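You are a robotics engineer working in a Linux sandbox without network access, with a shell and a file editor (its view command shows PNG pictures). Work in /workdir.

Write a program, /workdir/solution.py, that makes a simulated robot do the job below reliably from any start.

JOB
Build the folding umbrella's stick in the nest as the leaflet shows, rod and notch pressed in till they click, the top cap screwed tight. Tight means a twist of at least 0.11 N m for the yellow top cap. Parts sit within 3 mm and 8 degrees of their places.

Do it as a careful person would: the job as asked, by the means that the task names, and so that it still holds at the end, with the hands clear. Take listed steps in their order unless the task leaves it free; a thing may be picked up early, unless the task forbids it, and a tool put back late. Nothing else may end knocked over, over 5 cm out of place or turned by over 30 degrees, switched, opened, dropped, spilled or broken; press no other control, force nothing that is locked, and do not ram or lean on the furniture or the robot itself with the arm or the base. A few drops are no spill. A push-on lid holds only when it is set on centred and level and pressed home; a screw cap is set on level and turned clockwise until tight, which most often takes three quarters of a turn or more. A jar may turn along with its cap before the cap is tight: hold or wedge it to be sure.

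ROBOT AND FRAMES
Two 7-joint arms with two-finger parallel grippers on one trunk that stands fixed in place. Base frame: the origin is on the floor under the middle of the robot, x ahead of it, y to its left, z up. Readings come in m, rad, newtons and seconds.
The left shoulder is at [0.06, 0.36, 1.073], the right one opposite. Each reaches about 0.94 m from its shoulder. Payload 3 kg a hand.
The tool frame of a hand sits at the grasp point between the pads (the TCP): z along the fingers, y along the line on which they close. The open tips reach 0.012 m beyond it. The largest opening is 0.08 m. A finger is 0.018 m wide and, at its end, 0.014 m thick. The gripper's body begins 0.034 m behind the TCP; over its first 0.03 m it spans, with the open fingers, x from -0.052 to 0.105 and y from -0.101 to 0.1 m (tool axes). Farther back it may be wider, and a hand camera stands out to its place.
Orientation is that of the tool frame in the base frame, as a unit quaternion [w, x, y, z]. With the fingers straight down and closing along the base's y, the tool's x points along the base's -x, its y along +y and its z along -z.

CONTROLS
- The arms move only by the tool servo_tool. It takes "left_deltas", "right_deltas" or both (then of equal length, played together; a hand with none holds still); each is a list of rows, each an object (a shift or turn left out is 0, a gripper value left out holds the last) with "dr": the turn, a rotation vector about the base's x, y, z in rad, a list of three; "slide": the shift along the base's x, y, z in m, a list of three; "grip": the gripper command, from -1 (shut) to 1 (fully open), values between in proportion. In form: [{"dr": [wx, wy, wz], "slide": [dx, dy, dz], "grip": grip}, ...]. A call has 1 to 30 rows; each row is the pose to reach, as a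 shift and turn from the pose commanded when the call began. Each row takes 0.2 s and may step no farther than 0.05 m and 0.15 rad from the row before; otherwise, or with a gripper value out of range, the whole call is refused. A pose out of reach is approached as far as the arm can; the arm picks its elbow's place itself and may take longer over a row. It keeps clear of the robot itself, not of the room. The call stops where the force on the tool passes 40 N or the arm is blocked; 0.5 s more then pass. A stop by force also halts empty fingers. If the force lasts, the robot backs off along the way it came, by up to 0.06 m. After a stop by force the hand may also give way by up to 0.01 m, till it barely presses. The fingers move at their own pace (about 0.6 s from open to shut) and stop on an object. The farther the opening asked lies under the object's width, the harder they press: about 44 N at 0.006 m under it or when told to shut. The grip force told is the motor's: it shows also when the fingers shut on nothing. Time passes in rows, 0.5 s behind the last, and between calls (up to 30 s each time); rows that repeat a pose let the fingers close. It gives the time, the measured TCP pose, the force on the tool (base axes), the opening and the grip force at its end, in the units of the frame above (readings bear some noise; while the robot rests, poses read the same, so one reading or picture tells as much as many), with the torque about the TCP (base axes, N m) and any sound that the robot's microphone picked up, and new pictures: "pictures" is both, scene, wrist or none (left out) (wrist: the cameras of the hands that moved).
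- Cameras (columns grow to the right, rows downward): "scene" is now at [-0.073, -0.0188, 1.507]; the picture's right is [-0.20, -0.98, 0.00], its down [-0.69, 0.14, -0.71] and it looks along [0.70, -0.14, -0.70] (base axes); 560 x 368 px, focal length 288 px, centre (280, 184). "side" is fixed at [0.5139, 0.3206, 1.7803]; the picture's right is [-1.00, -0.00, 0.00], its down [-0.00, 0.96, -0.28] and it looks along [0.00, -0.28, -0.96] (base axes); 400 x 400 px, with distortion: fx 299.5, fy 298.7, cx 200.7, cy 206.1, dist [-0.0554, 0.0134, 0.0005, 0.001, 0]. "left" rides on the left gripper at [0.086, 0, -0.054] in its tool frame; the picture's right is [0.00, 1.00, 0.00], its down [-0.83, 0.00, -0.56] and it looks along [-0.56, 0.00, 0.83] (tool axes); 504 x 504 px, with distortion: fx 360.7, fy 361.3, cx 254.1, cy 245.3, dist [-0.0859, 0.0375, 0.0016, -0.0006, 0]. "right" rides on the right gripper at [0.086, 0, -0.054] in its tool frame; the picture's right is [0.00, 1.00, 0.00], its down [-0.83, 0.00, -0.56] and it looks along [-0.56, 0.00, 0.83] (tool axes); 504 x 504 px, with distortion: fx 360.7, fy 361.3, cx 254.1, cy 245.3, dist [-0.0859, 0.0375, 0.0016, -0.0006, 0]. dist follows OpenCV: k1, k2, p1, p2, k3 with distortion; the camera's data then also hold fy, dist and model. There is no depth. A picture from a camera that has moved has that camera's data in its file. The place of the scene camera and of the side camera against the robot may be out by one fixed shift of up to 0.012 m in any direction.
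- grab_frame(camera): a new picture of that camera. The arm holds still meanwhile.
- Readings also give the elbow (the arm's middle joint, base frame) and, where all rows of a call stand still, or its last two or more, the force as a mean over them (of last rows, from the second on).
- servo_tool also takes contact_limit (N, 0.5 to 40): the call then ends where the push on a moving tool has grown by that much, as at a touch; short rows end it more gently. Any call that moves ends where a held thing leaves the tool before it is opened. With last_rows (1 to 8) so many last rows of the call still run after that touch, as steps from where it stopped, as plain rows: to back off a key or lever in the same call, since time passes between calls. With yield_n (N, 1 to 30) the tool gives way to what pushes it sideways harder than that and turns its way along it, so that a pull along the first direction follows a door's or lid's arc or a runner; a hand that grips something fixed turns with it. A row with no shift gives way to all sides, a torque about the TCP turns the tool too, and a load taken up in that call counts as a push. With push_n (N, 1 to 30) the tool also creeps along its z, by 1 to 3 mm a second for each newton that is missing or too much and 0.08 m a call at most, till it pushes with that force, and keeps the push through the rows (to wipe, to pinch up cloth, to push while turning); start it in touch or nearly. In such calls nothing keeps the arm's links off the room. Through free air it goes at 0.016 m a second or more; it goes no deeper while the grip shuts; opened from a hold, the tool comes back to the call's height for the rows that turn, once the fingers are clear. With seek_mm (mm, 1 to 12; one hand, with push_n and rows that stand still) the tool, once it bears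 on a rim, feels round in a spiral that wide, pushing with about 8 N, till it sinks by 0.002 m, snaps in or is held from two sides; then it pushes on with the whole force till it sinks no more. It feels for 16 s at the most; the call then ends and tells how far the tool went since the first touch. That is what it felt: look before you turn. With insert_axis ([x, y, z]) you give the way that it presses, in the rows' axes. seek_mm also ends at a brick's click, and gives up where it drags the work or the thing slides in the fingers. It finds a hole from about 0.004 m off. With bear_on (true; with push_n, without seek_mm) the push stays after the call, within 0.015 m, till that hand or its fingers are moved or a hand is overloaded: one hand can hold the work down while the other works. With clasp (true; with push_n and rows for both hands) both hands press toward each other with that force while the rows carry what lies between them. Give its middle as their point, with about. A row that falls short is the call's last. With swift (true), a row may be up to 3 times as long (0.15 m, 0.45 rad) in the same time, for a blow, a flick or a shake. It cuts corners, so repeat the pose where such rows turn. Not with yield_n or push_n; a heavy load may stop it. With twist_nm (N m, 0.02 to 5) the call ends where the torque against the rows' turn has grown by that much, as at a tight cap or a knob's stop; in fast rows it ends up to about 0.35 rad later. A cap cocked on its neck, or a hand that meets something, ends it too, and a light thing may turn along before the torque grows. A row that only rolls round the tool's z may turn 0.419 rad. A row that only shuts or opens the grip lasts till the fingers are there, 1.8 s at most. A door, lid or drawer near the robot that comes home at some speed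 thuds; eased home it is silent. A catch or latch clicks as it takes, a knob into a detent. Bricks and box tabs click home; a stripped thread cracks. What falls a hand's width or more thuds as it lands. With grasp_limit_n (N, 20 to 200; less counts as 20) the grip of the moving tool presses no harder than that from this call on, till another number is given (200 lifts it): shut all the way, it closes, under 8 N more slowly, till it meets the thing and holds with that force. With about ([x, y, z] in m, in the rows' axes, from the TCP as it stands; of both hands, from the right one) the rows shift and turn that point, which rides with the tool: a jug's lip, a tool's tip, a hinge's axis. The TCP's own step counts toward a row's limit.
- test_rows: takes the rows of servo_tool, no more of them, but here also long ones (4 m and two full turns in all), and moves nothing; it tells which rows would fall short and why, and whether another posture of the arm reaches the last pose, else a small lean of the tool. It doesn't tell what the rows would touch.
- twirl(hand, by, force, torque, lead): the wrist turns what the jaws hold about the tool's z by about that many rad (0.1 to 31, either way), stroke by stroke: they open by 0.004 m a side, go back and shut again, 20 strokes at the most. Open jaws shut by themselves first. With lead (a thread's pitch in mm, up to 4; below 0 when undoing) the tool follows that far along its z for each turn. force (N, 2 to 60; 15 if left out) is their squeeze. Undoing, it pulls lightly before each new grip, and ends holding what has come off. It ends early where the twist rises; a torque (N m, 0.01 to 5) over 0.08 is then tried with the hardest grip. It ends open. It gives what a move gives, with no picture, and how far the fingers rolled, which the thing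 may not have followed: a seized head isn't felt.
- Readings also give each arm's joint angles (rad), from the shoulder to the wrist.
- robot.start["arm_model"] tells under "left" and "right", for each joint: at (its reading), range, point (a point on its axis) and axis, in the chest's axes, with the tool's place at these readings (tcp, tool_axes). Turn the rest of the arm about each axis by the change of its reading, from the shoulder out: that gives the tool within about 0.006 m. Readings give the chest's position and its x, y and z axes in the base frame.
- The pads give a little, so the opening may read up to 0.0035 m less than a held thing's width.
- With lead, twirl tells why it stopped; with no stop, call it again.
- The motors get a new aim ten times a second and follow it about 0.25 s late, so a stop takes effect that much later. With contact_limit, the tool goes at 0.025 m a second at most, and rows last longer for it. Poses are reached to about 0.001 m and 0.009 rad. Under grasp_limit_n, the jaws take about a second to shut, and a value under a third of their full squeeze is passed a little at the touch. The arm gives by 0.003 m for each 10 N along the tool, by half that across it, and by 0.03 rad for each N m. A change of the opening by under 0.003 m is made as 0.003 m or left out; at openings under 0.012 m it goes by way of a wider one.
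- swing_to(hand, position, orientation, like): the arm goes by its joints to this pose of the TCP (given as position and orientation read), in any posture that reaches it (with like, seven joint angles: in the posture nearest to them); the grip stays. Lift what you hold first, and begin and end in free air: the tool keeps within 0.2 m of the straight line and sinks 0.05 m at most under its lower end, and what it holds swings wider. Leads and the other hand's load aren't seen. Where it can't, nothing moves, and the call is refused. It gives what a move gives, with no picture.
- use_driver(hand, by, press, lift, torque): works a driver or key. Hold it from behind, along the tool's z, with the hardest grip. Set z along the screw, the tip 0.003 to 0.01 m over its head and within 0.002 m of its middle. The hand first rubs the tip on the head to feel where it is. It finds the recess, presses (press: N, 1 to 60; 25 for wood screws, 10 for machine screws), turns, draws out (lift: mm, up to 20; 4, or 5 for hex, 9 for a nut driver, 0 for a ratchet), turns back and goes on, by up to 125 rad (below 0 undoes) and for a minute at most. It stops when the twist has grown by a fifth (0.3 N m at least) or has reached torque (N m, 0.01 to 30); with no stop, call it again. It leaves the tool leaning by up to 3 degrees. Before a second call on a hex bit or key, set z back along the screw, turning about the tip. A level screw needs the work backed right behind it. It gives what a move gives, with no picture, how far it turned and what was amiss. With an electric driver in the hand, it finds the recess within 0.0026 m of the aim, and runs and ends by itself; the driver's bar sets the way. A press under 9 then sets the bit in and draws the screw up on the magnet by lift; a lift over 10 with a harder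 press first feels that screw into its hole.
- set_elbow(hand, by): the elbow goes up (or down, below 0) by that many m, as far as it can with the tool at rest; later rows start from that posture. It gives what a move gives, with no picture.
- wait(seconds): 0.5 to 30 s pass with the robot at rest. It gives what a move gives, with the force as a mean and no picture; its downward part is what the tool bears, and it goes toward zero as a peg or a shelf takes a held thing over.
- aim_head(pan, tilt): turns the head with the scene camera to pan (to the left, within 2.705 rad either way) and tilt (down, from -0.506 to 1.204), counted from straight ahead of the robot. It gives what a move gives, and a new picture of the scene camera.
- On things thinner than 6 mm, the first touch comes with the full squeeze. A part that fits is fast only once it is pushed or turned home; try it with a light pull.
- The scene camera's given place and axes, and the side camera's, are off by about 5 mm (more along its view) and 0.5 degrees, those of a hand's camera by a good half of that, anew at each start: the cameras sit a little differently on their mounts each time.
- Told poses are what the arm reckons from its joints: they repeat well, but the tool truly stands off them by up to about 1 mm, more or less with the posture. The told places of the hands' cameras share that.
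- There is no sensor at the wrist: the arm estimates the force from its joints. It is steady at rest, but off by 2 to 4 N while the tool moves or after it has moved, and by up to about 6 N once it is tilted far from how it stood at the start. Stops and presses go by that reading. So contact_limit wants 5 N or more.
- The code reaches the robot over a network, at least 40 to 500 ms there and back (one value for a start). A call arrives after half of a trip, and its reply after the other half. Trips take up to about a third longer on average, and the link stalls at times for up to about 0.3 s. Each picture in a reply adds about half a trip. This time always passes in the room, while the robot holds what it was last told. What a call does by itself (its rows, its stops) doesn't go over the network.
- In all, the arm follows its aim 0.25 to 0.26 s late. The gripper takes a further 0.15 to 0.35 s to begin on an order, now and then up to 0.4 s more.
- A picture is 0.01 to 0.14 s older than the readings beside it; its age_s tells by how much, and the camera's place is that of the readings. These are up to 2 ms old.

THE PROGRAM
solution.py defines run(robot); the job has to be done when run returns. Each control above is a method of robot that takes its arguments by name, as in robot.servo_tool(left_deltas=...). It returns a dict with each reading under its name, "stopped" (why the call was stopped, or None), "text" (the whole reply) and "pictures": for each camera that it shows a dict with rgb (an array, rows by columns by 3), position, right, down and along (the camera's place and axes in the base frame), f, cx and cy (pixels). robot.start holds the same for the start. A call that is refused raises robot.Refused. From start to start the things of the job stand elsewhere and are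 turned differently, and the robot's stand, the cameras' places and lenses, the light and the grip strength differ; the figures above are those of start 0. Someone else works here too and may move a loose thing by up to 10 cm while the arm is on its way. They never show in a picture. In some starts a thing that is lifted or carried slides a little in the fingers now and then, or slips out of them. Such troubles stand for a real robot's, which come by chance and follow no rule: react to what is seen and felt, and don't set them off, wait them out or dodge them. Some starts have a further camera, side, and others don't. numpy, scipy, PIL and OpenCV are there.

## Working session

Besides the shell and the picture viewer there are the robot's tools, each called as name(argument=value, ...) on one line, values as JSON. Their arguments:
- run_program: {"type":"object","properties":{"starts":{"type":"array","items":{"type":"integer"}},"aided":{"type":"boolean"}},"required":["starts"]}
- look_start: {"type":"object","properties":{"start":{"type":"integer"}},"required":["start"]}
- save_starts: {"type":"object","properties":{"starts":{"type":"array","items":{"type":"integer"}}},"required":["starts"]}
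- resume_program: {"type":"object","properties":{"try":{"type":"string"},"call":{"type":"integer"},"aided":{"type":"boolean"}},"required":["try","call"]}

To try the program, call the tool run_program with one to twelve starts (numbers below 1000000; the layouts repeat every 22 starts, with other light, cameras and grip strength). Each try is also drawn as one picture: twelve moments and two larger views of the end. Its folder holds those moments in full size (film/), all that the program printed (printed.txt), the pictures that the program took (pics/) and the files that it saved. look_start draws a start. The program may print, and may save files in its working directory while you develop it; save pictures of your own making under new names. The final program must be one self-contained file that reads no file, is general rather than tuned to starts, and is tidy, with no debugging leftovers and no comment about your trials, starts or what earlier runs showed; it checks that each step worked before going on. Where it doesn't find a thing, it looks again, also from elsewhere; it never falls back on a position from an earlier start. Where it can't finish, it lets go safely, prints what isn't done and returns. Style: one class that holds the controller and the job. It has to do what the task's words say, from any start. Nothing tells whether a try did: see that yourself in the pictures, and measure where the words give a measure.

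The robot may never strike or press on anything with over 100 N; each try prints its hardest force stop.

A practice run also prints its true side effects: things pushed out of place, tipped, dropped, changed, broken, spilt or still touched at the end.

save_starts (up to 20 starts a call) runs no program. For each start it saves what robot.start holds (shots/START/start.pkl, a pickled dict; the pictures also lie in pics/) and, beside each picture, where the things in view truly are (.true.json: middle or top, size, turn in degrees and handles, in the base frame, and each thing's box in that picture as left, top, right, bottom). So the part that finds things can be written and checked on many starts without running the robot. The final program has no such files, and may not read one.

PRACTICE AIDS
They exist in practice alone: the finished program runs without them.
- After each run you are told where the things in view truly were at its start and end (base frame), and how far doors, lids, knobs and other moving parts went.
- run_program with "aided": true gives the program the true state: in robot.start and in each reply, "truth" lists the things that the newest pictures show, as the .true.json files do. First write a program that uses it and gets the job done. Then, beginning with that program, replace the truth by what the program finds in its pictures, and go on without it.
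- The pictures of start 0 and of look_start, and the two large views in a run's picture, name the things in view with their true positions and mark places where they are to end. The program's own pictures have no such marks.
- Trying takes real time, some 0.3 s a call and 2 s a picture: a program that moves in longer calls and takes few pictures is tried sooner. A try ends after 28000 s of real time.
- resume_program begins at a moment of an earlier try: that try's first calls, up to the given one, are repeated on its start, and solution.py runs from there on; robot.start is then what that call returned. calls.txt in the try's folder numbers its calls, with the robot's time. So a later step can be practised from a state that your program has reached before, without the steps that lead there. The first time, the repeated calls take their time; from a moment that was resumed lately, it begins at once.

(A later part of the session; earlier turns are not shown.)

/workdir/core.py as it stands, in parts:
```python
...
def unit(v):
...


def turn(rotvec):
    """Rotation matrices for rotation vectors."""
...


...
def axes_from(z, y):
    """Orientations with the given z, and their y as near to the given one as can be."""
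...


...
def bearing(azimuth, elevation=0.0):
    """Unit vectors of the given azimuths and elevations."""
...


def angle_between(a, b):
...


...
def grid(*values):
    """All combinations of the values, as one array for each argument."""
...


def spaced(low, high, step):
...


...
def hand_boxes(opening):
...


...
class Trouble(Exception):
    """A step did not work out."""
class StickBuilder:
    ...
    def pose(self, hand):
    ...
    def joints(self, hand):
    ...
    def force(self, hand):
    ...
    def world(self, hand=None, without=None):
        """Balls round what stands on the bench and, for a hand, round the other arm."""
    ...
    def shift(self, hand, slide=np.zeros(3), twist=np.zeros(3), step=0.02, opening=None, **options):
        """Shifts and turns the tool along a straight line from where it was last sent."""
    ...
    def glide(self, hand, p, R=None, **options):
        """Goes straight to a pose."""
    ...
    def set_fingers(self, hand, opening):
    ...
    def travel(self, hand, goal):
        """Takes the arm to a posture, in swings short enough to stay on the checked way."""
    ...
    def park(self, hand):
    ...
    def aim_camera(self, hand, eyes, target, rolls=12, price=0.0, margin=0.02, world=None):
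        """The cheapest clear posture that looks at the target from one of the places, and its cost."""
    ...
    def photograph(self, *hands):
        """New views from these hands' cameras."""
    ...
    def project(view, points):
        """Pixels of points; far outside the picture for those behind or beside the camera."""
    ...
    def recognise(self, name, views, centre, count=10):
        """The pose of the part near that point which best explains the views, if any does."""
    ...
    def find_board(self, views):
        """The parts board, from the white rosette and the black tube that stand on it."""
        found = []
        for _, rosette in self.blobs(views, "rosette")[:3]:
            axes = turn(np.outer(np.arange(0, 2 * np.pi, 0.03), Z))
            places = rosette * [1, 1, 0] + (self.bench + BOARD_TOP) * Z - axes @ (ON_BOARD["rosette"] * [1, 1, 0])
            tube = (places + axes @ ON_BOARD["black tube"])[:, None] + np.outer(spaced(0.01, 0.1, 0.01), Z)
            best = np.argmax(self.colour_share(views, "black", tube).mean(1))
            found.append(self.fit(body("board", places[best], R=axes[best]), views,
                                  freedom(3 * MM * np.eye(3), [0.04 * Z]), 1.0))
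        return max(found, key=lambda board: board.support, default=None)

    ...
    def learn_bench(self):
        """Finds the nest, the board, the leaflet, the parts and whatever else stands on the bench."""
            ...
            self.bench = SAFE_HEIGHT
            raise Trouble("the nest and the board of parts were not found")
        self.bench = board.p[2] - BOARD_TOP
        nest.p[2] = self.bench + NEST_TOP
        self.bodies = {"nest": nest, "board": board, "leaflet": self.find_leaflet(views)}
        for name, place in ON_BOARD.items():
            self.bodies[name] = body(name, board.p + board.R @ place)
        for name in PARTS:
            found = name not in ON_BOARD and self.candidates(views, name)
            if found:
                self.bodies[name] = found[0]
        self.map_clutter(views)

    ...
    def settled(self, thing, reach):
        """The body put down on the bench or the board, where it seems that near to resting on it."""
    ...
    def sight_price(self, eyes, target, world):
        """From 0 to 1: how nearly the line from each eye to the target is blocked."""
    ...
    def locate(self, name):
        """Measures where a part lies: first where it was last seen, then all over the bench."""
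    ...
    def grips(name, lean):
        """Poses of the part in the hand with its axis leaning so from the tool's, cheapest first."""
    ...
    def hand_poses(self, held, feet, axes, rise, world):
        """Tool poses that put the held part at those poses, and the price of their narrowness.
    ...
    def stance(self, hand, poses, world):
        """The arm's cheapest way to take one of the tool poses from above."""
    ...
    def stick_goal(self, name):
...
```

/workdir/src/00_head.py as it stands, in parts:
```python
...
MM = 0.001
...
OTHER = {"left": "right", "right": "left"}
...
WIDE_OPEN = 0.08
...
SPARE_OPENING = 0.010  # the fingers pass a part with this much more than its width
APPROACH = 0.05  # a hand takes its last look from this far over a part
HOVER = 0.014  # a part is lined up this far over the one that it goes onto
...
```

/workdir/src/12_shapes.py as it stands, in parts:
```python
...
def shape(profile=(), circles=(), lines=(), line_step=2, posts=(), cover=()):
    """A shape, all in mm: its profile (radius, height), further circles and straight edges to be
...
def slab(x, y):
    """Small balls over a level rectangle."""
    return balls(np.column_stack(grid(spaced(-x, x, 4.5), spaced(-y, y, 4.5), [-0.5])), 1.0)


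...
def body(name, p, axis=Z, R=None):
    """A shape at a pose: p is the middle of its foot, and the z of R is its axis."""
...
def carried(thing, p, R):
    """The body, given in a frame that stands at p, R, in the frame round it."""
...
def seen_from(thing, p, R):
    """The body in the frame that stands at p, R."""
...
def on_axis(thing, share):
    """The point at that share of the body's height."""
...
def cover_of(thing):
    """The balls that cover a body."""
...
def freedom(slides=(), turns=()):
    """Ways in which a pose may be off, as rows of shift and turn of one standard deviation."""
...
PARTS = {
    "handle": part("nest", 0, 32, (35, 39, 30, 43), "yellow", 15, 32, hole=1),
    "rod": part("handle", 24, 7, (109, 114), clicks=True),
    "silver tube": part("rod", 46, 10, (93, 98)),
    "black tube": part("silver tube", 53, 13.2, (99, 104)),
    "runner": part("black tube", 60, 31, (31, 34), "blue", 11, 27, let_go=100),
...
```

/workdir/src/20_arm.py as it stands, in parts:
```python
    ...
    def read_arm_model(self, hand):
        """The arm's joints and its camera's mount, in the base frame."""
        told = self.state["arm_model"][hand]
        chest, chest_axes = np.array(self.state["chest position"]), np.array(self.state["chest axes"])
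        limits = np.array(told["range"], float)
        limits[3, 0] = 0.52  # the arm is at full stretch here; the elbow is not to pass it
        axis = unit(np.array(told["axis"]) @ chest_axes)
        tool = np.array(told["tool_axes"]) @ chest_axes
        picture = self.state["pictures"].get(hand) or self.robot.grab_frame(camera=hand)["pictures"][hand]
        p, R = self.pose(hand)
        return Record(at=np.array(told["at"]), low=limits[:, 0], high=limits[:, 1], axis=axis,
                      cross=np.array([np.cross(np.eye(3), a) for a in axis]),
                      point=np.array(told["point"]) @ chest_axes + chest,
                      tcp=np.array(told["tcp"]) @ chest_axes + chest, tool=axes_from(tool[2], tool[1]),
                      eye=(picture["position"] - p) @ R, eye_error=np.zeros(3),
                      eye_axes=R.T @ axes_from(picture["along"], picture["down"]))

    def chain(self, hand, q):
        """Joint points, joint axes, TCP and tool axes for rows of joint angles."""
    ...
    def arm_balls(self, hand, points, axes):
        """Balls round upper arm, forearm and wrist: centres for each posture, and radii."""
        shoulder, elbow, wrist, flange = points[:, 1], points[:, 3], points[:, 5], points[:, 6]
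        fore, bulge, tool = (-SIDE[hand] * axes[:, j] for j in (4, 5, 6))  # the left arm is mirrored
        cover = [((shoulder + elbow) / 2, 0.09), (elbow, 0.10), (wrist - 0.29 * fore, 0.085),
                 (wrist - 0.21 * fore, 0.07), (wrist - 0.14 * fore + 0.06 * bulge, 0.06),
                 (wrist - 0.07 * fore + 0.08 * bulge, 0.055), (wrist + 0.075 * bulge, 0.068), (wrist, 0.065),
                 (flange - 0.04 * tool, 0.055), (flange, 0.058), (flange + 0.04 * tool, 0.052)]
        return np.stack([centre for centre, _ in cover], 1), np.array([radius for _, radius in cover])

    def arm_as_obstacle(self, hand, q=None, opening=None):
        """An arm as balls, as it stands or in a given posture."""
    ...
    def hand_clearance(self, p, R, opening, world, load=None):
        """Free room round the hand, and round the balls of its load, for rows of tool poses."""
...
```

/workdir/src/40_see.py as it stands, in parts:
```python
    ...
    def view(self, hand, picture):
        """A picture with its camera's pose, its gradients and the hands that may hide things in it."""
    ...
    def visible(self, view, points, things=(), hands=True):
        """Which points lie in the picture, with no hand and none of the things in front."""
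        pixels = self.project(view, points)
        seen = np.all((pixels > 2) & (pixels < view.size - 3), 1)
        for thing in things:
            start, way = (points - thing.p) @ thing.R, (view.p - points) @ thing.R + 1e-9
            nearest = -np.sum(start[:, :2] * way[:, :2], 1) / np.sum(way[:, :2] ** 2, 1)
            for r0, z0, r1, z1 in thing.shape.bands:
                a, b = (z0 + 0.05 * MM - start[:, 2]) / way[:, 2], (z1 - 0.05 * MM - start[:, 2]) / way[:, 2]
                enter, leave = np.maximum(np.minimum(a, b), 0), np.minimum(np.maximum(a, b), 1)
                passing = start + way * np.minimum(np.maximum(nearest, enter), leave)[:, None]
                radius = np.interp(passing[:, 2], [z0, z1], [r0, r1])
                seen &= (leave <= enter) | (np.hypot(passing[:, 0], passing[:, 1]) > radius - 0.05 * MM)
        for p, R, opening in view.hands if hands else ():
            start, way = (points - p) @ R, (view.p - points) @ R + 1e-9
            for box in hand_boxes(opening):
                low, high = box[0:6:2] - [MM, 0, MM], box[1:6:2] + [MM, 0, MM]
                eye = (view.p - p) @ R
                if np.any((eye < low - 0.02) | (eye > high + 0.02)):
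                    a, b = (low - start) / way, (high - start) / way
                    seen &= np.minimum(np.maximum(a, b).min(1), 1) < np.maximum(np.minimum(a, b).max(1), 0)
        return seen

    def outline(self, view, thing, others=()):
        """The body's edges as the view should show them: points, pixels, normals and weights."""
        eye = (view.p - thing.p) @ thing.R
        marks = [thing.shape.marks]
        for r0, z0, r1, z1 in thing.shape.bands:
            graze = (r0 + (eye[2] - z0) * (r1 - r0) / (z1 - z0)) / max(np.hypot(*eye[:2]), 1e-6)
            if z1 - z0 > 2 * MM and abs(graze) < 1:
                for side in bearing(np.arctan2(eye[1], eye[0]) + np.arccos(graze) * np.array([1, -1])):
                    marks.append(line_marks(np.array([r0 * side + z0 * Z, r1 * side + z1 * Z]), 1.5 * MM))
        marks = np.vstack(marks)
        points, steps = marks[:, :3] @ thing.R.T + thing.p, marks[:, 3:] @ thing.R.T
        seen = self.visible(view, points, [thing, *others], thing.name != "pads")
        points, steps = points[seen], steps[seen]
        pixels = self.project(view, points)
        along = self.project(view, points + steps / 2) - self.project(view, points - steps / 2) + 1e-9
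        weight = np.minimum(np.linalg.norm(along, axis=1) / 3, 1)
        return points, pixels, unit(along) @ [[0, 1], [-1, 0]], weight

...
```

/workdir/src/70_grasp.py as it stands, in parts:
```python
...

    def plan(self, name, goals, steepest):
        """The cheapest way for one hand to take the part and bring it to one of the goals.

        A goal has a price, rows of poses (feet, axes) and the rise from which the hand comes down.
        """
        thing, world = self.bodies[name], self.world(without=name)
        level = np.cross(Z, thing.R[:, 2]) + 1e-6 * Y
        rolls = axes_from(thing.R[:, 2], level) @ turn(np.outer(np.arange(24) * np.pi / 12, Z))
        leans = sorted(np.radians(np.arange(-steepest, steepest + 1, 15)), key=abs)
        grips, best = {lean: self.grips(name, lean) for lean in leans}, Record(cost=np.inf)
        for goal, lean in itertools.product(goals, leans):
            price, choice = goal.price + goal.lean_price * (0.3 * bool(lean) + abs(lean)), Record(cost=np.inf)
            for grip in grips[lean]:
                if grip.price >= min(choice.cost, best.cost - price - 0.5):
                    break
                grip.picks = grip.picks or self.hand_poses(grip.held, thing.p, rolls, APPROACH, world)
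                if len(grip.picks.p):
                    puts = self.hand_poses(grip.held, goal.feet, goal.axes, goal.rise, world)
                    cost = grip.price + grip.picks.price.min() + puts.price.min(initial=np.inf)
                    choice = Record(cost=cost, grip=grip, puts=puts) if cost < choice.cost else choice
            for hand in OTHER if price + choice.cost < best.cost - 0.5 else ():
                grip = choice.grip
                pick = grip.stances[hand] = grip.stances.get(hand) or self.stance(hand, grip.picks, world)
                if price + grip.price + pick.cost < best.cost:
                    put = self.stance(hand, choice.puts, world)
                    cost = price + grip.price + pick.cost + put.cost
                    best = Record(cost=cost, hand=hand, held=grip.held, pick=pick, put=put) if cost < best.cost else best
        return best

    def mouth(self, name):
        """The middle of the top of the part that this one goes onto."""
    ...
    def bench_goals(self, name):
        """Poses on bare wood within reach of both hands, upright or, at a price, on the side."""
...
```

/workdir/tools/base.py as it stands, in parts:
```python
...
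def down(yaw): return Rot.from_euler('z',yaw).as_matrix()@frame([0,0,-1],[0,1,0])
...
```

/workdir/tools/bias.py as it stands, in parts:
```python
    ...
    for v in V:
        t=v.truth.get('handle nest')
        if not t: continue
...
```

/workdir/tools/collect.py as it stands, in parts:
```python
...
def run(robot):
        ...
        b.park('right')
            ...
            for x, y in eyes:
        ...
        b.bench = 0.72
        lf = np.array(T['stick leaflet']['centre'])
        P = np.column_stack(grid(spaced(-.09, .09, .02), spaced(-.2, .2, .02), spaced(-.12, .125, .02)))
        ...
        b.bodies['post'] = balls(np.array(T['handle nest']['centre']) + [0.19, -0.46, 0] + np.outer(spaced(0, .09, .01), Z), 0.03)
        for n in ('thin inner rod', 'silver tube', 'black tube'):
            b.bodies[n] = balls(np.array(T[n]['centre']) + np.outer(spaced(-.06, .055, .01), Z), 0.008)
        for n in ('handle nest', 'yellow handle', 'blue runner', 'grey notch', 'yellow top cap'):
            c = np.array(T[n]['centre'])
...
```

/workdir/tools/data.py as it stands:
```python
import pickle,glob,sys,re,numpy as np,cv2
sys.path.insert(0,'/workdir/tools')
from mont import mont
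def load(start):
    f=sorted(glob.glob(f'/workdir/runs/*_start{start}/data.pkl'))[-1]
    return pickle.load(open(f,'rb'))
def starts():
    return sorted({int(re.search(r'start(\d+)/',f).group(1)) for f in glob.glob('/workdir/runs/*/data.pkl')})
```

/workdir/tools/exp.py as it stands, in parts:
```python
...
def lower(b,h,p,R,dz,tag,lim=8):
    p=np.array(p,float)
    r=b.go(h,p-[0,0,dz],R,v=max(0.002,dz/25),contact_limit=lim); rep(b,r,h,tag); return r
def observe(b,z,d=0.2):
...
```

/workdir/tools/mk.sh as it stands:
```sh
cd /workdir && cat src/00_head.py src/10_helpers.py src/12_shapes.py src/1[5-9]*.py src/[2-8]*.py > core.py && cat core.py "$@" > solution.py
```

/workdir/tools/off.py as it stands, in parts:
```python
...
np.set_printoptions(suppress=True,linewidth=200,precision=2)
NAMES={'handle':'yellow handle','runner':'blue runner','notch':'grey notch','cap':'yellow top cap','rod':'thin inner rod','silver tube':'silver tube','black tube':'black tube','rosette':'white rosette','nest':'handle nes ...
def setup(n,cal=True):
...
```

```bash
cd /workdir && python - <<'E'
s=open('/workdir/src/40_see.py').read()
old=s[s.index("        for thing in things:\n            start, way"):s.index("    def outline(")]
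s=s.replace(old,'''        sights = unit(points - view.p)
        for thing in things:
            middle = on_axis(thing, 0.5) - view.p
            if middle @ middle - np.max(sights @ middle) ** 2 > (thing.shape.height / 2 + thing.shape.radius) ** 2:
                continue
            start, way = (points - thing.p) @ thing.R, (view.p - points) @ thing.R + 1e-9
            nearest = -np.sum(start[:, :2] * way[:, :2], 1) / np.sum(way[:, :2] ** 2, 1)
            for r0, z0, r1, z1 in thing.shape.bands:
                a, b = (z0 + 0.05 * MM - start[:, 2]) / way[:, 2], (z1 - 0.05 * MM - start[:, 2]) / way[:, 2]
                enter, leave = np.maximum(np.minimum(a, b), 0), np.minimum(np.maximum(a, b), 1)
                passing = start + way * np.minimum(np.maximum(nearest, enter), leave)[:, None]
                radius = np.interp(passing[:, 2], [z0, z1], [r0, r1])
                seen &= (leave <= enter) | (np.hypot(passing[:, 0], passing[:, 1]) > radius - 0.05 * MM)
        for p, R, opening in view.hands if hands else ():
            boxes, eye = hand_boxes(opening), (view.p - p) @ R
            low, high = boxes[:, 0:6:2] - [MM, 0, MM] - eye, boxes[:, 1:6:2] + [MM, 0, MM] - eye
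            apart = np.any((low > 0.02) | (high < -0.02), 1)
            way = ((points - view.p) @ R + 1e-9).T[:, None]
            a, b = low[apart].T[:, :, None] / way, high[apart].T[:, :, None] / way
            seen &= np.all(np.minimum(np.maximum(a, b).min(0), 1) < np.maximum(np.minimum(a, b).max(0), 0), 0)
        return seen

''')
open('/workdir/src/40_see.py','w').write(s)
E
sh tools/mk.sh; python tools/plans.py 1 6 15 | cut -c1-200
```

```text
1 bench 0.7207749682694305 1961 1371 10.7s
   handle       tilt    0 direct left cost 3.08 (1.99,0.27) lean -30 foot [17.5   0.   33.81] put tilt 0 [0.77 0.23 0.78] 10.6s
   rod          tilt    0 direct left cost 0.35 (0.19,0.16) lean 0 foot [  0.    0.  112.5] put tilt 0 [0.77 0.23 0.88] 1.2s
   silver tube  tilt    0 direct left cost 1.07 (0.55,0.52) lean 0 foot [ 0.   0.  96.5] put tilt 0 [0.77 0.23 0.88] 1.0s
   black tube   tilt    0 direct left cost 1.06 (0.20,0.15) lean -15 foot [ 26.92   0.   103.96] put tilt 0 [0.77 0.23 0.9 ] 2.2s
   runner       tilt   79 STAGE right cost 7.81 (0.27,0.16) lean 105 foot [-29.94   0.    -4.52] put tilt 75 [ 0.63 -0.17  0.74] 11.9s
   notch        tilt    1 direct left cost 0.30 (0.14,0.15) lean 0 foot [ 0.   0.  17.5] put tilt 0 [0.77 0.23 0.91] 0.8s
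   rosette      tilt    0 direct left cost 0.41 (0.20,0.21) lean 0 foot [0.  0.  5.5] put tilt 0 [0.77 0.23 0.92] 1.0s
   cap          tilt    2 STAGE right cost 2.52 (0.92,0.16) lean 30 foot [-7.    0.   15.62] put tilt 0 [ 0.64 -0.18  0.74] 11.8s
6 bench 0.7199136281353372 2137 1350 10.8s
   handle       tilt    0 direct right cost 0.31 (0.10,0.21) lean 0 foot [ 0.   0.  38.5] put tilt 0 [0.72 0.03 0.78] 0.6s
   rod          tilt    0 direct right cost 0.35 (0.16,0.19) lean 0 foot [  0.    0.  112.5] put tilt 0 [0.72 0.03 0.87] 0.6s
   silver tube  tilt    0 direct right cost 0.69 (0.15,0.54) lean 0 foot [ 0.   0.  96.5] put tilt 0 [0.72 0.03 0.88] 0.8s
   black tube   tilt    0 direct right cost 0.49 (0.14,0.20) lean 0 foot [  0.    0.  107.5] put tilt 0 [0.72 0.03 0.9 ] 0.8s
   runner       tilt    0 STAGE right cost 0.30 (0.14,0.16) lean 0 foot [ 0.   0.  34.5] put tilt 0 [0.59 0.02 0.76] 9.1s
   notch        tilt  177 STAGE left cost 8.27 (0.24,0.23) lean -135 foot [ 9.9  0.  -6.4] put tilt 105 [0.59 0.01 0.74] 6.3s
   rosette      tilt    0 direct right cost 0.37 (0.13,0.24) lean 0 foot [0.  0.  5.5] put tilt 0 [0.72 0.03 0.91] 0.7s
   cap          tilt    1 direct right cost 0.83 (0.19,0.19) lean 0 foot [ 0.   0.  17.5] put tilt 0 [0.72 0.03 0.93] 0.7s
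15 bench 0.7203041533113689 2820 1272 10.0s
   handle       tilt    0 direct right cost 0.29 (0.11,0.18) lean 0 foot [ 0.   0.  38.5] put tilt 0 [0.67 0.03 0.78] 0.5s
   rod          tilt    0 direct right cost 0.31 (0.15,0.17) lean 0 foot [  0.    0.  112.5] put tilt 0 [0.67 0.03 0.87] 0.6s
   silver tube  tilt    0 direct right cost 0.65 (0.14,0.51) lean 0 foot [ 0.   0.  96.5] put tilt 0 [0.67 0.03 0.88] 0.5s
   black tube   tilt    0 direct right cost 0.44 (0.13,0.16) lean 0 foot [  0.    0.  107.5] put tilt 0 [0.67 0.03 0.9 ] 0.6s
   runner       tilt    0 STAGE right cost 0.28 (0.13,0.15) lean 0 foot [ 0.   0.  34.5] put tilt 0 [0.54 0.02 0.76] 5.1s
   notch        tilt    5 direct right cost 1.90 (1.58,0.17) lean 0 foot [ 0.   0.  20.5] put tilt 0 [0.67 0.03 0.91] 3.0s
   rosette      tilt    0 direct right cost 0.34 (0.12,0.21) lean 0 foot [0.  0.  5.5] put tilt 0 [0.67 0.03 0.91] 0.6s
    cap NONE 0.9s
```

```bash
cd /workdir && cat > /tmp/b.py <<'E'
import sys; sys.path.insert(0,'/workdir/tools')
from off import *
d,b,V=setup(15,False); S=[v for v in V if v.tag=='survey']
b.overview=lambda stray: S; b.glide=lambda *a,**k: None
b.learn_bench()
for name in list(PARTS)[:4]: b.bodies[name]=body(name,b.bodies['nest'].p+PARTS[name].seat*Z)
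g=b.stick_goal('runner'); w=b.world(without='runner'); gr=b.grips('runner',0.)[0]
P=b.hand_poses(gr.held,g.feet,g.axes,g.rise,w); print(len(P.p),P.price)
R=g.axes@gr.held.R.T; p=g.feet-R@gr.held.p
for h in (0.0, *spaced(0.007, g.rise, 0.02)): print(h,b.hand_clearance(p+h*Z,R,.041,w)*1000)
print(b.stance('right',P,w))
for name in list(PARTS)[:7]: b.bodies[name]=body(name,b.bodies['nest'].p+PARTS[name].seat*Z)
C=[v for v in V if v.tag==NAMES['cap']]; t=b.bodies['cap']=b.settled(b.recognise('cap',C,np.array(C[-1].truth[NAMES['cap']]['centre'])),.0025)
print(t.p,t.R[:,2],b.bodies['nest'].p,b.bodies['board'].p)
rolls=axes_from(t.R[:,2],np.cross(Z,t.R[:,2]))@turn(np.outer(np.arange(24)*np.pi/12,Z)); w=b.world(without='cap')
for lean in range(-180,180,15):
    r=[]
    for gr in b.grips('cap',np.radians(lean)):
        R=rolls@gr.held.R.T; p=t.p-R@gr.held.p; r.append(b.hand_clearance(p,R,.035,w).max()*1000)
    if max(r)>-8: print(lean,np.array(r))
E
python /tmp/b.py | grep -v '^$' | cut -c1-220
```

```text
24 [0. 0. 0. 0. 0. 0. 0. 0. 0. 0. 0. 0. 0. 0. 0. 0. 0. 0. 0. 0. 0. 0. 0. 0.]
0.0 [1.5 1.5 1.5 1.5 1.5 1.5 1.5 1.5 1.5 1.5 1.5 1.5 1.5 1.5 1.5 1.5 1.5 1.5 1.5 1.5 1.5 1.5 1.5 1.5]
0.007 [8.5 8.5 8.5 8.5 8.5 8.5 8.5 8.5 8.5 8.5 8.5 8.5 8.5 8.5 8.5 8.5 8.5 8.5 8.5 8.5 8.5 8.5 8.5 8.5]
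0.024500000000000015 [12.96 12.02 13.54 13.48 13.44 13.62 13.4  13.62 13.44 13.48 11.96 12.59 12.96 12.02 13.54 13.48 13.44 10.66 11.14 13.62 13.44 13.48 11.96 12.59]
0.04200000000000003 [12.96 13.49 13.62 13.56 13.52 13.7  13.48 13.7  13.52 13.56 11.96 13.03 12.96 13.49 13.62 13.56 13.52 11.75 11.61 13.7  13.52 13.56 11.96 13.03]
0.059500000000000046 [13.34 22.65 23.13 23.09 23.06 23.18 23.04 23.18 23.06 23.09 13.3  15.32 13.34 22.65 23.13 23.09 17.08 14.29 14.   23.18 23.06 23.09 13.3  15.32]
0.07700000000000007 [16.26 27.4  49.26 60.   60.   60.   60.   60.   54.15 30.26 17.7  17.76 16.26 27.4  49.26 39.25 18.67 16.97 18.79 34.6  54.15 30.26 17.7  17.76]
namespace(cost=inf)
[ 0.69 -0.04  0.73] [-0.09  0.8  -0.59] [0.67 0.03 0.74] [ 0.65 -0.19  0.73]
-150 [-6.28 -7.75 -6.2  -6.63 -5.73 -4.66 -8.93 -4.96 -5.78 -5.25 -6.91 -3.18 -3.43 -6.59 -1.43]
-135 [-4.66 -6.13 -2.64 -3.19 -4.11 -3.02 -7.31 -1.17 -2.38 -1.43 -5.28 -2.84  0.6  -3.71 -0.72]
-120 [ -9.84  -5.73  -8.92  -8.19 -10.39  -6.97  -6.9   -7.45  -8.44  -6.06 -11.57  -5.5   -5.69  -9.62  -8.07]
-105 [ -6.02  -7.49 -10.61 -11.09  -5.47  -8.65  -8.67  -9.14 -10.12  -9.32  -6.65  -7.18  -7.37 -11.3   -5.42]
-90 [ -7.03  -8.5   -5.01  -5.56  -6.48  -9.59  -9.67 -10.07 -11.06 -10.26  -7.65  -8.12  -8.3   -5.63  -6.35]
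-75 [ -9.53 -11.    -7.51  -8.06  -8.98  -5.49 -12.18  -6.04  -6.96  -6.3  -10.16  -8.79  -8.98  -8.14  -7.03]
105 [ -6.02  -7.49 -10.61 -11.09  -5.47  -8.65  -8.67  -9.14 -10.12  -9.32  -6.65  -7.18  -7.37 -11.3   -5.42]
120 [-10.88  -5.73  -8.92  -9.41 -10.39  -6.97  -6.9   -7.45  -8.44  -7.64 -11.57  -5.5   -5.69  -9.62  -9.7 ]
135 [-11.02  -6.13  -9.06  -9.55 -10.53  -7.11  -7.31  -7.59  -8.58  -7.78  -5.28  -5.64  -5.83  -9.76  -3.88]
150 [ -6.28  -7.75 -10.7  -11.18  -5.73  -8.74  -8.93  -9.23 -10.21  -9.42  -6.91  -7.27  -7.46 -11.39  -5.51]
165 [ -7.13  -8.6   -5.11  -5.66  -6.58  -9.62  -9.78 -10.1  -11.09 -10.29  -7.75  -8.15  -8.34  -5.73  -6.39]
```

```bash
cd /workdir && cat > /tmp/b.py <<'E'
import sys; sys.path.insert(0,'/workdir/tools')
from off import *
d,b,V=setup(15,False)
for h in OTHER:
    pts,ax,tcp,tool=b.chain(h,b.joints(h)[None]); c,r=b.arm_balls(h,pts,ax)
    print(np.column_stack([(c[0]-tcp[0])@tool[0],r])*1000); print((pts[0]-tcp[0])@tool[0]*1000)
print(b.arms['left'].low,b.arms['left'].high,b.arms['right'].low,b.arms['right'].high)
E
python /tmp/b.py | grep -v '^$' | cut -c1-220
```

```text
[[ 387.18  183.67 -130.5    90.  ]
 [ 426.97  202.21 -287.77  100.  ]
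 [ 319.03  150.95 -324.89   85.  ]
 [ 252.97  119.69 -292.36   70.  ]
 [ 220.83   38.1  -263.89   60.  ]
 [ 171.58   -7.34 -235.43   55.  ]
 [ 111.63  -30.18 -206.96   68.  ]
 [  79.55   37.62 -206.96   65.  ]
 [   0.03   -0.07 -140.     55.  ]
 [   0.03   -0.07 -100.     58.  ]
 [   0.03   -0.07  -60.     52.  ]]
[[ 347.39  165.12   26.78]
 [ 347.39  165.12   26.78]
 [ 491.33  232.8  -246.28]
 [ 426.97  202.21 -287.77]
 [  79.55   37.62 -206.96]
 [  79.55   37.62 -206.96]
 [   0.03   -0.07 -100.  ]]
[[ 439.11  124.3  -392.57   90.  ]
 [ 328.2    91.2  -507.75  100.  ]
 [ 215.8    59.03 -463.28   85.  ]
 [ 179.69   49.15 -392.59   70.  ]
 [ 132.25   98.38 -330.73   60.  ]
 [  95.37  109.02 -268.87   55.  ]
 [  65.09   95.55 -207.02   68.  ]
 [  84.87   23.21 -207.02   65.  ]
 [  -0.02   -0.04 -140.     55.  ]
 [  -0.02   -0.04 -100.     58.  ]
 [  -0.02   -0.04  -60.     52.  ]]
[[ 550.02  157.4  -277.39]
 [ 550.02  157.4  -277.39]
 [ 396.49  110.68 -549.6 ]
 [ 328.2    91.2  -507.75]
 [  84.87   23.21 -207.02]
 [  84.87   23.21 -207.02]
 [  -0.02   -0.04 -100.  ]]
[-2.86 -1.73 -2.86  0.52 -2.86 -0.58 -3.65] [2.86 1.73 2.86 3.04 2.86 3.12 2.08] [-2.86 -1.73 -2.86  0.52 -2.86 -0.58 -3.65] [2.86 1.73 2.86 3.04 2.86 3.12 2.08]
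```

```bash
cd /workdir && python - <<'E'
s=open('/workdir/src/20_arm.py').read()
s=s.replace("(flange - 0.04 * tool, 0.055), (flange, 0.058), (flange + 0.04 * tool, 0.052)]","(flange - 0.08 * tool, 0.055), (flange - 0.04 * tool, 0.055)]")
open('/workdir/src/20_arm.py','w').write(s)
s=open('/workdir/src/12_shapes.py').read()
s=s.replace("spaced(-x, x, 4.5), spaced(-y, y, 4.5), [-0.5]","spaced(1 - x, x - 1, 4.5), spaced(1 - y, y - 1, 4.5), [-0.7]")
open('/workdir/src/12_shapes.py','w').write(s)
s=open('/workdir/src/70_grasp.py').read()
s=s.replace("def plan(self, name, goals, steepest):","def plan(self, name, goals, steepest, step=15):")
s=s.replace("turn(np.outer(np.arange(24) * np.pi / 12, Z))\n        leans = sorted(np.radians(np.arange(-steepest, steepest + 1, 15)), key=abs)","turn(np.outer(np.radians(np.arange(0, 360, step)), Z))\n        leans = sorted(np.radians(np.arange(-steepest, steepest + 1, step)), key=abs)")
s=s.replace("        A goal has a price, rows of poses (feet, axes) and the rise from which the hand comes down.\n","        A goal has a price, rows of poses (feet, axes) and the rise from which the hand comes down.\n        The part's axis may lean from the tool's by up to steepest degrees, which are tried step by step.\n")
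s+='''
    def choose_plan(self, name, moves_so_far):
        """A plan that takes the part to the stick or, where that is hard, to a better place first."""
        for step in (15, 5):
            direct = self.plan(name, [self.stick_goal(name)], 105, step)
            direct.to_stick = True
            if direct.cost < 4 + 3 * moves_so_far:
                return direct
            detour = self.plan(name, self.bench_goals(name), 180, step)
            detour.to_stick = False
            if min(direct.cost, detour.cost) < np.inf:
                return direct if direct.cost < detour.cost + 2 else detour
        raise Trouble(f"no hand can get at the {name}")
'''
open('/workdir/src/70_grasp.py','w').write(s)
E
cat > src/80_job.py <<'E'

    # ---------------------------------------------------------------- handling parts

    def check_hold(self, hand):
        name = self.held[hand].name
        if not -4 * MM < self.opening(hand) - PARTS[name].width < 2.5 * MM:
            raise Trouble(f"the {name} is not in the {hand} hand")

    def in_hand(self, hand):
        """Where the held part is."""
        return carried(self.held[hand], *self.pose(hand))

    def others(self, name):
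        return [thing for key, thing in self.bodies.items() if key != name and len(thing.shape.bands)]

    def pick(self, name, plan):
        """Takes a last look at the part from above, grips it and lifts it."""
        hand, thing = plan.hand, self.bodies[name]
        self.park(OTHER[hand])
        self.set_fingers(hand, PARTS[name].width + SPARE_OPENING)
        self.travel(hand, plan.pick.high)
        seen = self.fit(thing, self.photograph(hand), freedom(np.diag([1.5, 1.5, 0.2]) * MM), 0.0, self.others(name))
        if seen.support < 0.27:
            raise Trouble(f"the {name} is no longer where it was")
        self.bodies[name], place = seen, plan.pick.p + seen.p - thing.p
        self.glide(hand, place + 0.03 * Z, plan.pick.R)
        self.glide(hand, place, plan.pick.R, contact_limit=8)
        if np.linalg.norm(self.pose(hand)[0] - place) > 2.5 * MM:
            raise Trouble(f"the fingers met something on their way to the {name}")
        self.set_fingers(hand, 0.0)
        held = seen_from(seen, *self.pose(hand))
        self.held[hand] = body(name, held.p * [1, 0, 1], R=axes_from(held.R[:, 2] * [1, 0, 1], Y))
        self.check_hold(hand)
        self.shift(hand, APPROACH * Z, step=0.01)
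        self.check_hold(hand)
        del self.bodies[name]

    def let_go(self, hand, rise):
        """Opens the fingers and draws them off upward."""
        name = self.held[hand].name
        self.bodies[name], self.held[hand] = self.in_hand(hand), None
        self.set_fingers(hand, PARTS[name].width + SPARE_OPENING)
        self.shift(hand, rise * Z, step=0.012)

    def put_down(self, plan):
        """Sets the held part on the bench."""
        hand = plan.hand
        self.travel(hand, plan.put.high)
        self.check_hold(hand)
        self.glide(hand, plan.put.p + 0.01 * Z, plan.put.R)
        self.glide(hand, plan.put.p - 0.5 * MM * Z, contact_limit=6)
        self.let_go(hand, APPROACH)

    def watch(self, hand, target, postures):
        """Points this hand's camera at the target across the other's view. Tells whether it could."""
        holder = OTHER[hand]
        p, R = self.pose(holder)
        azimuth, elevation, distance = grid(np.arange(24) * np.pi / 12, np.radians([8, 20, 35]), [0.16, 0.21, 0.27])
        ways = bearing(azimuth, elevation)
        eyes = target + ways * distance[:, None]
        across = np.abs(unit(ways * [1, 1, 0]) @ unit((p + R @ self.arms[holder].eye - target) * [1, 1, 0] + 1e-9))
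        fixed = np.vstack([self.clutter, cover_of(self.bodies["leaflet"]), self.arm_as_obstacle(holder)])
        price = 8 * distance + 3 * across ** 2 + elevation + 4 * self.sight_price(eyes, target, fixed)
        world = np.vstack([self.world(hand)] + [self.arm_as_obstacle(holder, q) for q in postures])
        self.set_fingers(hand, WIDE_OPEN)
        q, cost = self.aim_camera(hand, eyes, target, 8, price, 0.015, world)
        if np.isfinite(cost):
            self.travel(hand, q)
        return np.isfinite(cost)

    def measure(self, hand, cameras):
        """Measures the held part and the one that it goes onto, in the same pictures."""
        views = self.photograph(*cameras)
        self.check_hold(hand)
        held, (p, R) = self.in_hand(hand), self.pose(hand)
        onto = PARTS[held.name].onto
        base = self.fit(self.bodies[onto], views, freedom(np.diag([1.2, 1.2, 0.3]) * MM, [0.006 * X, 0.006 * Y]),
                        1.5, [held, *self.others(onto)])
        for view, offset in zip(views, base.offsets):
            view.offset = offset
        ways = freedom((R * [2 * MM, 0.6 * MM, 3 * MM]).T, [0.01 * np.cross(R[:, 1], held.R[:, 2])])
        pivot = np.hstack([np.cross(0.06 * R[:, 1], on_axis(held, 0.5) - p), 0.06 * R[:, 1]])
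        held = self.fit(held, views, np.vstack([ways, pivot]), 0.0, [base, *self.others(onto)])
        if min(base.support, held.support) < 0.2:
            raise Trouble(f"the {held.name} and the {onto} can't be made out")
        self.bodies[onto], self.held[hand] = base, seen_from(held, p, R)

    def bring_foot(self, hand, foot, upright=False, **options):
        """Moves the held part's foot to a point, and sets the part upright if asked."""
        held, (p, R) = self.in_hand(hand), self.pose(hand)
        spin = turn(np.cross(held.R[:, 2], Z) * upright)
        return self.glide(hand, foot + spin @ (p - held.p), spin @ R, **options)

    def line_up(self, hand, cameras):
        """Brings the held part upright and over the middle of the stick."""
        name = self.held[hand].name
        for _ in range(4):
            self.measure(hand, cameras)
            held = self.in_hand(hand)
            off = held.p - self.mouth(name) - HOVER * Z
            if np.hypot(*off[:2]) < 1.5 * MM and abs(off[2]) < 4 * MM and angle_between(held.R[:, 2], Z) < 0.015:
                break
            self.bring_foot(hand, self.mouth(name) + HOVER * Z, True)
        for height in (7 * MM, 2.5 * MM):
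            self.bring_foot(hand, self.mouth(name) + height * Z)

    def lower(self, hand):
        """Lowers the held part to its place. Tells whether it got there, and whether it clicked."""
        name = self.held[hand].name
        step, base = PARTS[name], self.bodies[PARTS[name].onto]
        level = self.bodies["nest"].p[2] + step.let_go
        beyond = 1.5 * MM * (step.let_go == step.seat)
        reply = self.shift(hand, (level - beyond - self.in_hand(hand).p[2]) * Z, step=0.005, contact_limit=8)
        self.check_hold(hand)
        return self.in_hand(hand).p[2] - level < 2.5 * MM, "snap" in reply["text"]

    def press(self, hand):
        """Pushes the held part down till it clicks, and eases off again. Tells whether it clicked."""
        idle, depth, clicked = self.force(hand)[2], 0.0, False
        while not clicked and depth < 0.03 and self.force(hand)[2] - idle < 27:
            reply = self.shift(hand, -4 * MM * Z, step=0.002)
            depth, clicked = depth + 4 * MM, "snap" in reply["text"]
            if reply["stopped"]:
                return clicked
        self.shift(hand, min(depth, (self.force(hand)[2] - idle) / 1600) * Z, step=0.004)
        return clicked

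    def insert(self, plan):
        """Sets the held part onto the stick, presses it home if it is to click, and lets go."""
        hand, name = plan.hand, plan.held.name
        self.travel(hand, plan.put.high)
        self.check_hold(hand)
        watched = self.watch(OTHER[hand], self.mouth(name) + HOVER / 2 * Z, [plan.put.low])
        cameras = list(OTHER) if watched else [hand]
        for _ in range(5):
            self.line_up(hand, cameras)
            arrived, clicked = self.lower(hand)
            if arrived and (clicked or not PARTS[name].clicks or self.press(hand)):
                break
            self.shift(hand, (self.mouth(name)[2] + HOVER - self.in_hand(hand).p[2]) * Z, step=0.01)
        else:
            raise Trouble(f"the {name} does not go into its place")
        self.let_go(hand, 0.04)
        self.confirm(name, cameras)

    def confirm(self, name, cameras):
        """Checks in new pictures that the part sits in its place."""
        height = self.bodies["nest"].p[2] + PARTS[name].seat
        seated = body(name, self.mouth(name) * [1, 1, 0] + height * Z)
        seen = self.fit(seated, self.photograph(*cameras), freedom(np.diag([1, 1, 1.5]) * MM, [0.01 * X, 0.01 * Y]),
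                        1.0, self.others(name))
        if seen.support < 0.2 or abs(seen.p[2] - height) > 2.5 * MM:
            raise Trouble(f"the {name} does not sit in its place")
        self.bodies[name] = body(name, seen.p * [1, 1, 0] + height * Z)

    def add(self, name):
        """Fetches a part and puts it on the stick, beginning anew where something goes wrong."""
        moves = 0
        for _ in range(8):
            try:
                self.locate(name)
                plan = self.choose_plan(name, moves)
                self.pick(name, plan)
                if plan.to_stick:
                    return self.insert(plan)
                self.put_down(plan)
                moves += 1
            except Trouble as trouble:
                print(f"Trying again: {trouble}.")
                self.recover()
        raise Trouble(f"the {name} could not be put on")

    def recover(self):
        raise Trouble("no recovery")

    def build(self):
        self.learn_bench()
        for name in PARTS:
            self.add(name)
            self.done.append(name)
E
cat > tools/dev.py <<'E'


import pickle, time, traceback
_LOG = open('log.txt', 'w')
np.set_printoptions(suppress=True, linewidth=220, precision=2)
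_NAMES = {'handle': 'yellow handle', 'runner': 'blue runner', 'notch': 'grey notch', 'cap': 'yellow top cap', 'rod': 'thin inner rod', 'silver tube': 'silver tube', 'black tube': 'black tube', 'rosette': 'white rosette', 'nest': 'handle nest', 'board': 'stick parts board', 'leaflet': 'stick leaflet'}
def log(*a):
    print(*[np.round(x, 2) if isinstance(x, (np.ndarray, float)) else x for x in a], file=_LOG, flush=True)

class Dev(StickBuilder):
    ncall = 0; depth = 0; nshot = 0; T = {}; stack = []; t0 = time.time()
    def say(self, *a): log(f"{self.ncall:3d} {self.state['time_s']:5.0f} " + '  ' * len(self.stack), *a)
    def call(self, control, **k):
        self.ncall += 1
        r = super().call(control, **k)
        for t in r.get('truth') or []: self.T[t['name']] = t
        heard = [l for l in r['text'].split('\n') if 'heard' in l]
        if r['stopped'] or heard or control == 'twirl' or k.get('contact_limit'):
            h = k.get('hand') or ('left' if 'left_deltas' in k else 'right')
            self.say('.', control, h, r['stopped'], heard, self.pose(h)[0] * 1000, 'F', self.force(h), 'open', self.opening(h) * 1000)
        return r
    def truth(self, thing):
        t = self.T.get(_NAMES.get(thing.name))
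        return '' if not t or thing.name not in PARTS else f"err {(on_axis(thing, .5) - t['centre']) * 1000} true tilt {t['tilt']}"
    def tell(self, t): return f"{t.name} {t.p * 1000} tilt {np.degrees(angle_between(t.R[:, 2], Z)):.1f} s {getattr(t, 'support', 0):.2f} lead {getattr(t, 'lead', 0):.2f} {self.truth(t)}"
    def fit(self, thing, views, ways, slack=0.0, others=(), **k):
        r = super().fit(thing, views, ways, slack, others, **k)
        if self.stack and self.stack[-1] not in ('learn_bench', 'inspect', 'locate', 'candidates', 'recognise'):
            self.say('fit', self.tell(r), 'moved', (r.p - thing.p) * 1000, 'sd', np.sqrt(np.diag(r.doubt)[:3]) * 1000, 'off', np.ravel(r.offsets))
            self.dump(r, views, others)
        return r
    def dump(self, r, views, others):
        ims = []
        for v, off in zip(views, r.offsets):
            v = Record(**vars(v)); v.offset = off
            c = on_axis(r, .5); u = self.project(v, c); mm = max(30, r.shape.height * 620)
            s = 150 / (mm / 1000 / max((c - v.p) @ v.R[:, 2], .02) * v.focal[0])
            M = np.array([[s, 0, 150 - s * u[0]], [0, s, 150 - s * u[1]]])
            im = cv2.warpAffine((255 * (v.rgb / 255) ** .8).astype(np.uint8), M, (300, 300), flags=cv2.INTER_CUBIC)
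            for x in self.outline(v, r, others)[1] @ M[:, :2].T + M[:, 2]: cv2.circle(im, (int(x[0] * 16), int(x[1] * 16)), 10, (255, 0, 0), -1, cv2.LINE_AA, 4)
            cv2.putText(im, f"{self.ncall} {self.stack[-1]} {r.name} {v.hand[0]} {r.support:.2f}", (3, 14), 0, .45, (0, 255, 0), 1)
            ims.append(im)
        self.nshot += 1
        cv2.imwrite(f"fit_{self.ncall:03d}_{self.nshot:03d}.jpg", np.hstack(ims)[:, :, ::-1])
    def save(self, tag):
        d = {k: v for k, v in vars(self).items() if k != 'robot'}
        d['state'] = {k: v for k, v in self.state.items() if k != 'pictures'}
        d['bodies'] = {k: Record(**{a: b for a, b in vars(v).items() if a != 'shape'}) for k, v in self.bodies.items()}
        pickle.dump(d, open(f'state_{self.ncall:03d}_{tag}.pkl', 'wb'))

def _wrap(name):
    f = getattr(StickBuilder, name)
    def g(self, *a, **k):
        words = [x for x in a if isinstance(x, str)]
        if name in ('add', 'screw_cap'): self.say('=====', name, *words, f'real {time.time() - self.t0:.0f}s'); self.save((words or ['screw'])[0].split()[0])
        elif name not in ('measure', 'choose_plan', 'lower', 'press', 'watch', 'inspect', 'candidates', 'recognise', 'locate'): self.say(name, *words)
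        self.stack.append(name); t0 = time.time()
        try: r = f(self, *a, **k)
        except Trouble as e:
            if not getattr(e, 'told', 0): self.say('TROUBLE', e); e.told = 1
            raise
        finally: self.stack.pop()
        if name == 'inspect': self.say('inspect', *words, r and self.tell(r))
        if name == 'candidates': self.say('candidates', *[self.tell(t) for t in r])
        if name == 'choose_plan': self.say('plan', r.hand, 'stick' if r.to_stick else 'STAGE', f"cost {r.cost:.2f} ({r.pick.cost:.2f},{r.put.cost:.2f}) lean {np.degrees(np.arctan2(r.held.R[0, 2], -r.held.R[2, 2])):.0f} foot", r.held.p * 1000, 'to', r.put.p * 1000, f"tilt {np.degrees(angle_between((r.put.R @ r.held.R)[:, 2], Z)):.0f} {time.time() - t0:.0f}s")
        if name in ('lower', 'press', 'watch'): self.say(name, r, *([self.in_hand(a[0]).p * 1000, 'F', self.force(a[0]), self.truth(self.in_hand(a[0]))] if name != 'watch' else [self.pose(a[0])[0] * 1000]))
        return r
    setattr(Dev, name, g)
for _n in 'learn_bench candidates recognise inspect locate choose_plan pick put_down insert watch measure line_up lower press confirm add recover screw_cap hold_notch let_go overview'.split():
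    if hasattr(StickBuilder, _n): _wrap(_n)

def run(robot):
    b = Dev(robot)
    for t in robot.start.get('truth') or []: b.T[t['name']] = t
    try: b.build()
    except Trouble as e: print('FAILED', e); log('FAILED', e)
    except Exception: log(traceback.format_exc()); print(traceback.format_exc()[-600:])
    b.save('end'); log('end', b.done, f'real {time.time() - b.t0:.0f}s')
E
sh tools/mk.sh tools/dev.py; python tools/plans.py 6 | cut -c1-200
```

```text
6 bench 0.7199136281353372 2137 1350 11.2s
   handle       tilt    0 direct right cost 0.31 (0.10,0.21) lean 0 foot [ 0.   0.  38.5] put tilt 0 [0.72 0.03 0.78] 0.5s
   rod          tilt    0 direct right cost 0.35 (0.16,0.19) lean 0 foot [  0.    0.  112.5] put tilt 0 [0.72 0.03 0.87] 0.4s
   silver tube  tilt    0 direct right cost 0.69 (0.15,0.54) lean 0 foot [ 0.   0.  96.5] put tilt 0 [0.72 0.03 0.88] 0.5s
   black tube   tilt    0 direct right cost 0.49 (0.14,0.20) lean 0 foot [  0.    0.  107.5] put tilt 0 [0.72 0.03 0.9 ] 0.6s
   runner       tilt    0 direct right cost 0.33 (0.14,0.19) lean 0 foot [ 0.   0.  34.5] put tilt 0 [0.72 0.03 0.87] 0.6s
   notch        tilt  177 STAGE left cost 8.27 (0.24,0.23) lean -135 foot [ 9.9  0.  -6.4] put tilt 105 [0.59 0.01 0.74] 5.8s
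   rosette      tilt    0 direct right cost 0.37 (0.13,0.24) lean 0 foot [0.  0.  5.5] put tilt 0 [0.72 0.03 0.91] 0.5s
   cap          tilt    1 direct right cost 0.83 (0.19,0.19) lean 0 foot [ 0.   0.  17.5] put tilt 0 [0.72 0.03 0.93] 0.5s
```

run_program(starts=[0], aided=true)

```text
start 0: the program ran to its end; ended at 108 s after 54 calls; force stops 0; side effects: stick rod is still touched; picture: runs/016_start0/film.png
truly, at the start (base frame, m): yellow handle middle [0.574, -0.312, 0.743], turned 70.0 degrees; silver tube middle [0.76, -0.156, 0.784], turned -95.0 degrees; black tube middle [0.754, -0.215, 0.787], turned -95.0 degrees; blue runner middle [0.692, -0.278, 0.75], turned -107.0 degrees; white rosette middle [0.677, -0.209, 0.744], turned -95.0 degrees; thin inner rod middle [0.765, -0.096, 0.792], turned -95.0 degrees; grey notch middle [0.729, -0.353, 0.735], turned -63.0 degrees; yellow top cap middle [0.563, -0.159, 0.728], turned 45.0 degrees; handle nest middle [0.72, 0.03, 0.736], turned -90.0 degrees; stick leaflet middle [0.689, 0.355, 0.853], turned -84.0 degrees; stick parts board middle [0.717, -0.182, 0.737], turned -95.0 degrees; stretcher middle [0.828, 0.189, 0.721], turned to 0.0 degrees (shut 0.0, open 165.0)
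truly, at the end (base frame, m): yellow handle middle [0.72, 0.03, 0.761], turned 95.0 degrees; silver tube middle [0.76, -0.156, 0.784], turned -95.0 degrees; black tube middle [0.754, -0.215, 0.787], turned -95.0 degrees; blue runner middle [0.692, -0.278, 0.75], turned -107.0 degrees; white rosette middle [0.677, -0.209, 0.744], turned -95.0 degrees; thin inner rod middle [0.72, 0.029, 0.857], turned -80.0 degrees; grey notch middle [0.729, -0.353, 0.735], turned -63.0 degrees; yellow top cap middle [0.563, -0.159, 0.728], turned 45.0 degrees; handle nest middle [0.72, 0.03, 0.736], turned -90.0 degrees; spare end of the long tie wire middle [0.825, 0.021, 0.72], turned to 0.0 degrees (shut -130.0, open 130.0); spare end of the long tie wire middle [0.825, 0.004, 0.72], turned to 0.0 degrees (shut -130.0, open 130.0); spare end of the long tie wire middle [0.826, -0.014, 0.72], turned 91.0 degrees; spare end of the long tie wire middle [0.845, 0.021, 0.72], turned to 0.0 degrees (shut -130.0, open 130.0); spare end of the long tie wire middle [0.845, 0.004, 0.72], turned to 0.0 degrees (shut -130.0, open 130.0); long tie wire middle [0.826, -0.051, 0.72], turned to 0.0 degrees (shut -130.0, open 130.0); spare end of the long tie wire middle [0.846, -0.014, 0.72], turned 91.0 degrees
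truly, parts that move: stretcher turns from 0 (shut) to 165 (open) degrees: 0 at the start, 0 to 0 on the way, 0 at the end; stretcher turns from 0 (shut) to 165 (open) degrees: 0 at the start, 0 to 0 on the way, 0 at the end; stretcher turns from 0 (shut) to 165 (open) degrees: 0 at the start, 0 to 0 on the way, 0 at the end; stretcher turns from 0 (shut) to 165 (open) degrees: 0 at the start, 0 to 0 on the way, 0 at the end; handle of the blue end nippers turns from 0 (shut) to 15 (open) degrees: 15 at the start, 15 to 15 on the way, 15 at the end; spare end of the long tie wire turns from -130 (shut) to 130 (open) degrees: 0 at the start, 0 to 0 on the way, 0 at the end; spare end of the long tie wire turns from -130 (shut) to 130 (open) degrees: 0 at the start, 0 to 0 on the way, 0 at the end; spare end of the long tie wire turns from -130 (shut) to 130 (open) degrees: 0 at the start, 0 to 0 on the way, 0 at the end
Trying again: the left arm has no clear way.
FAILED no recovery
```

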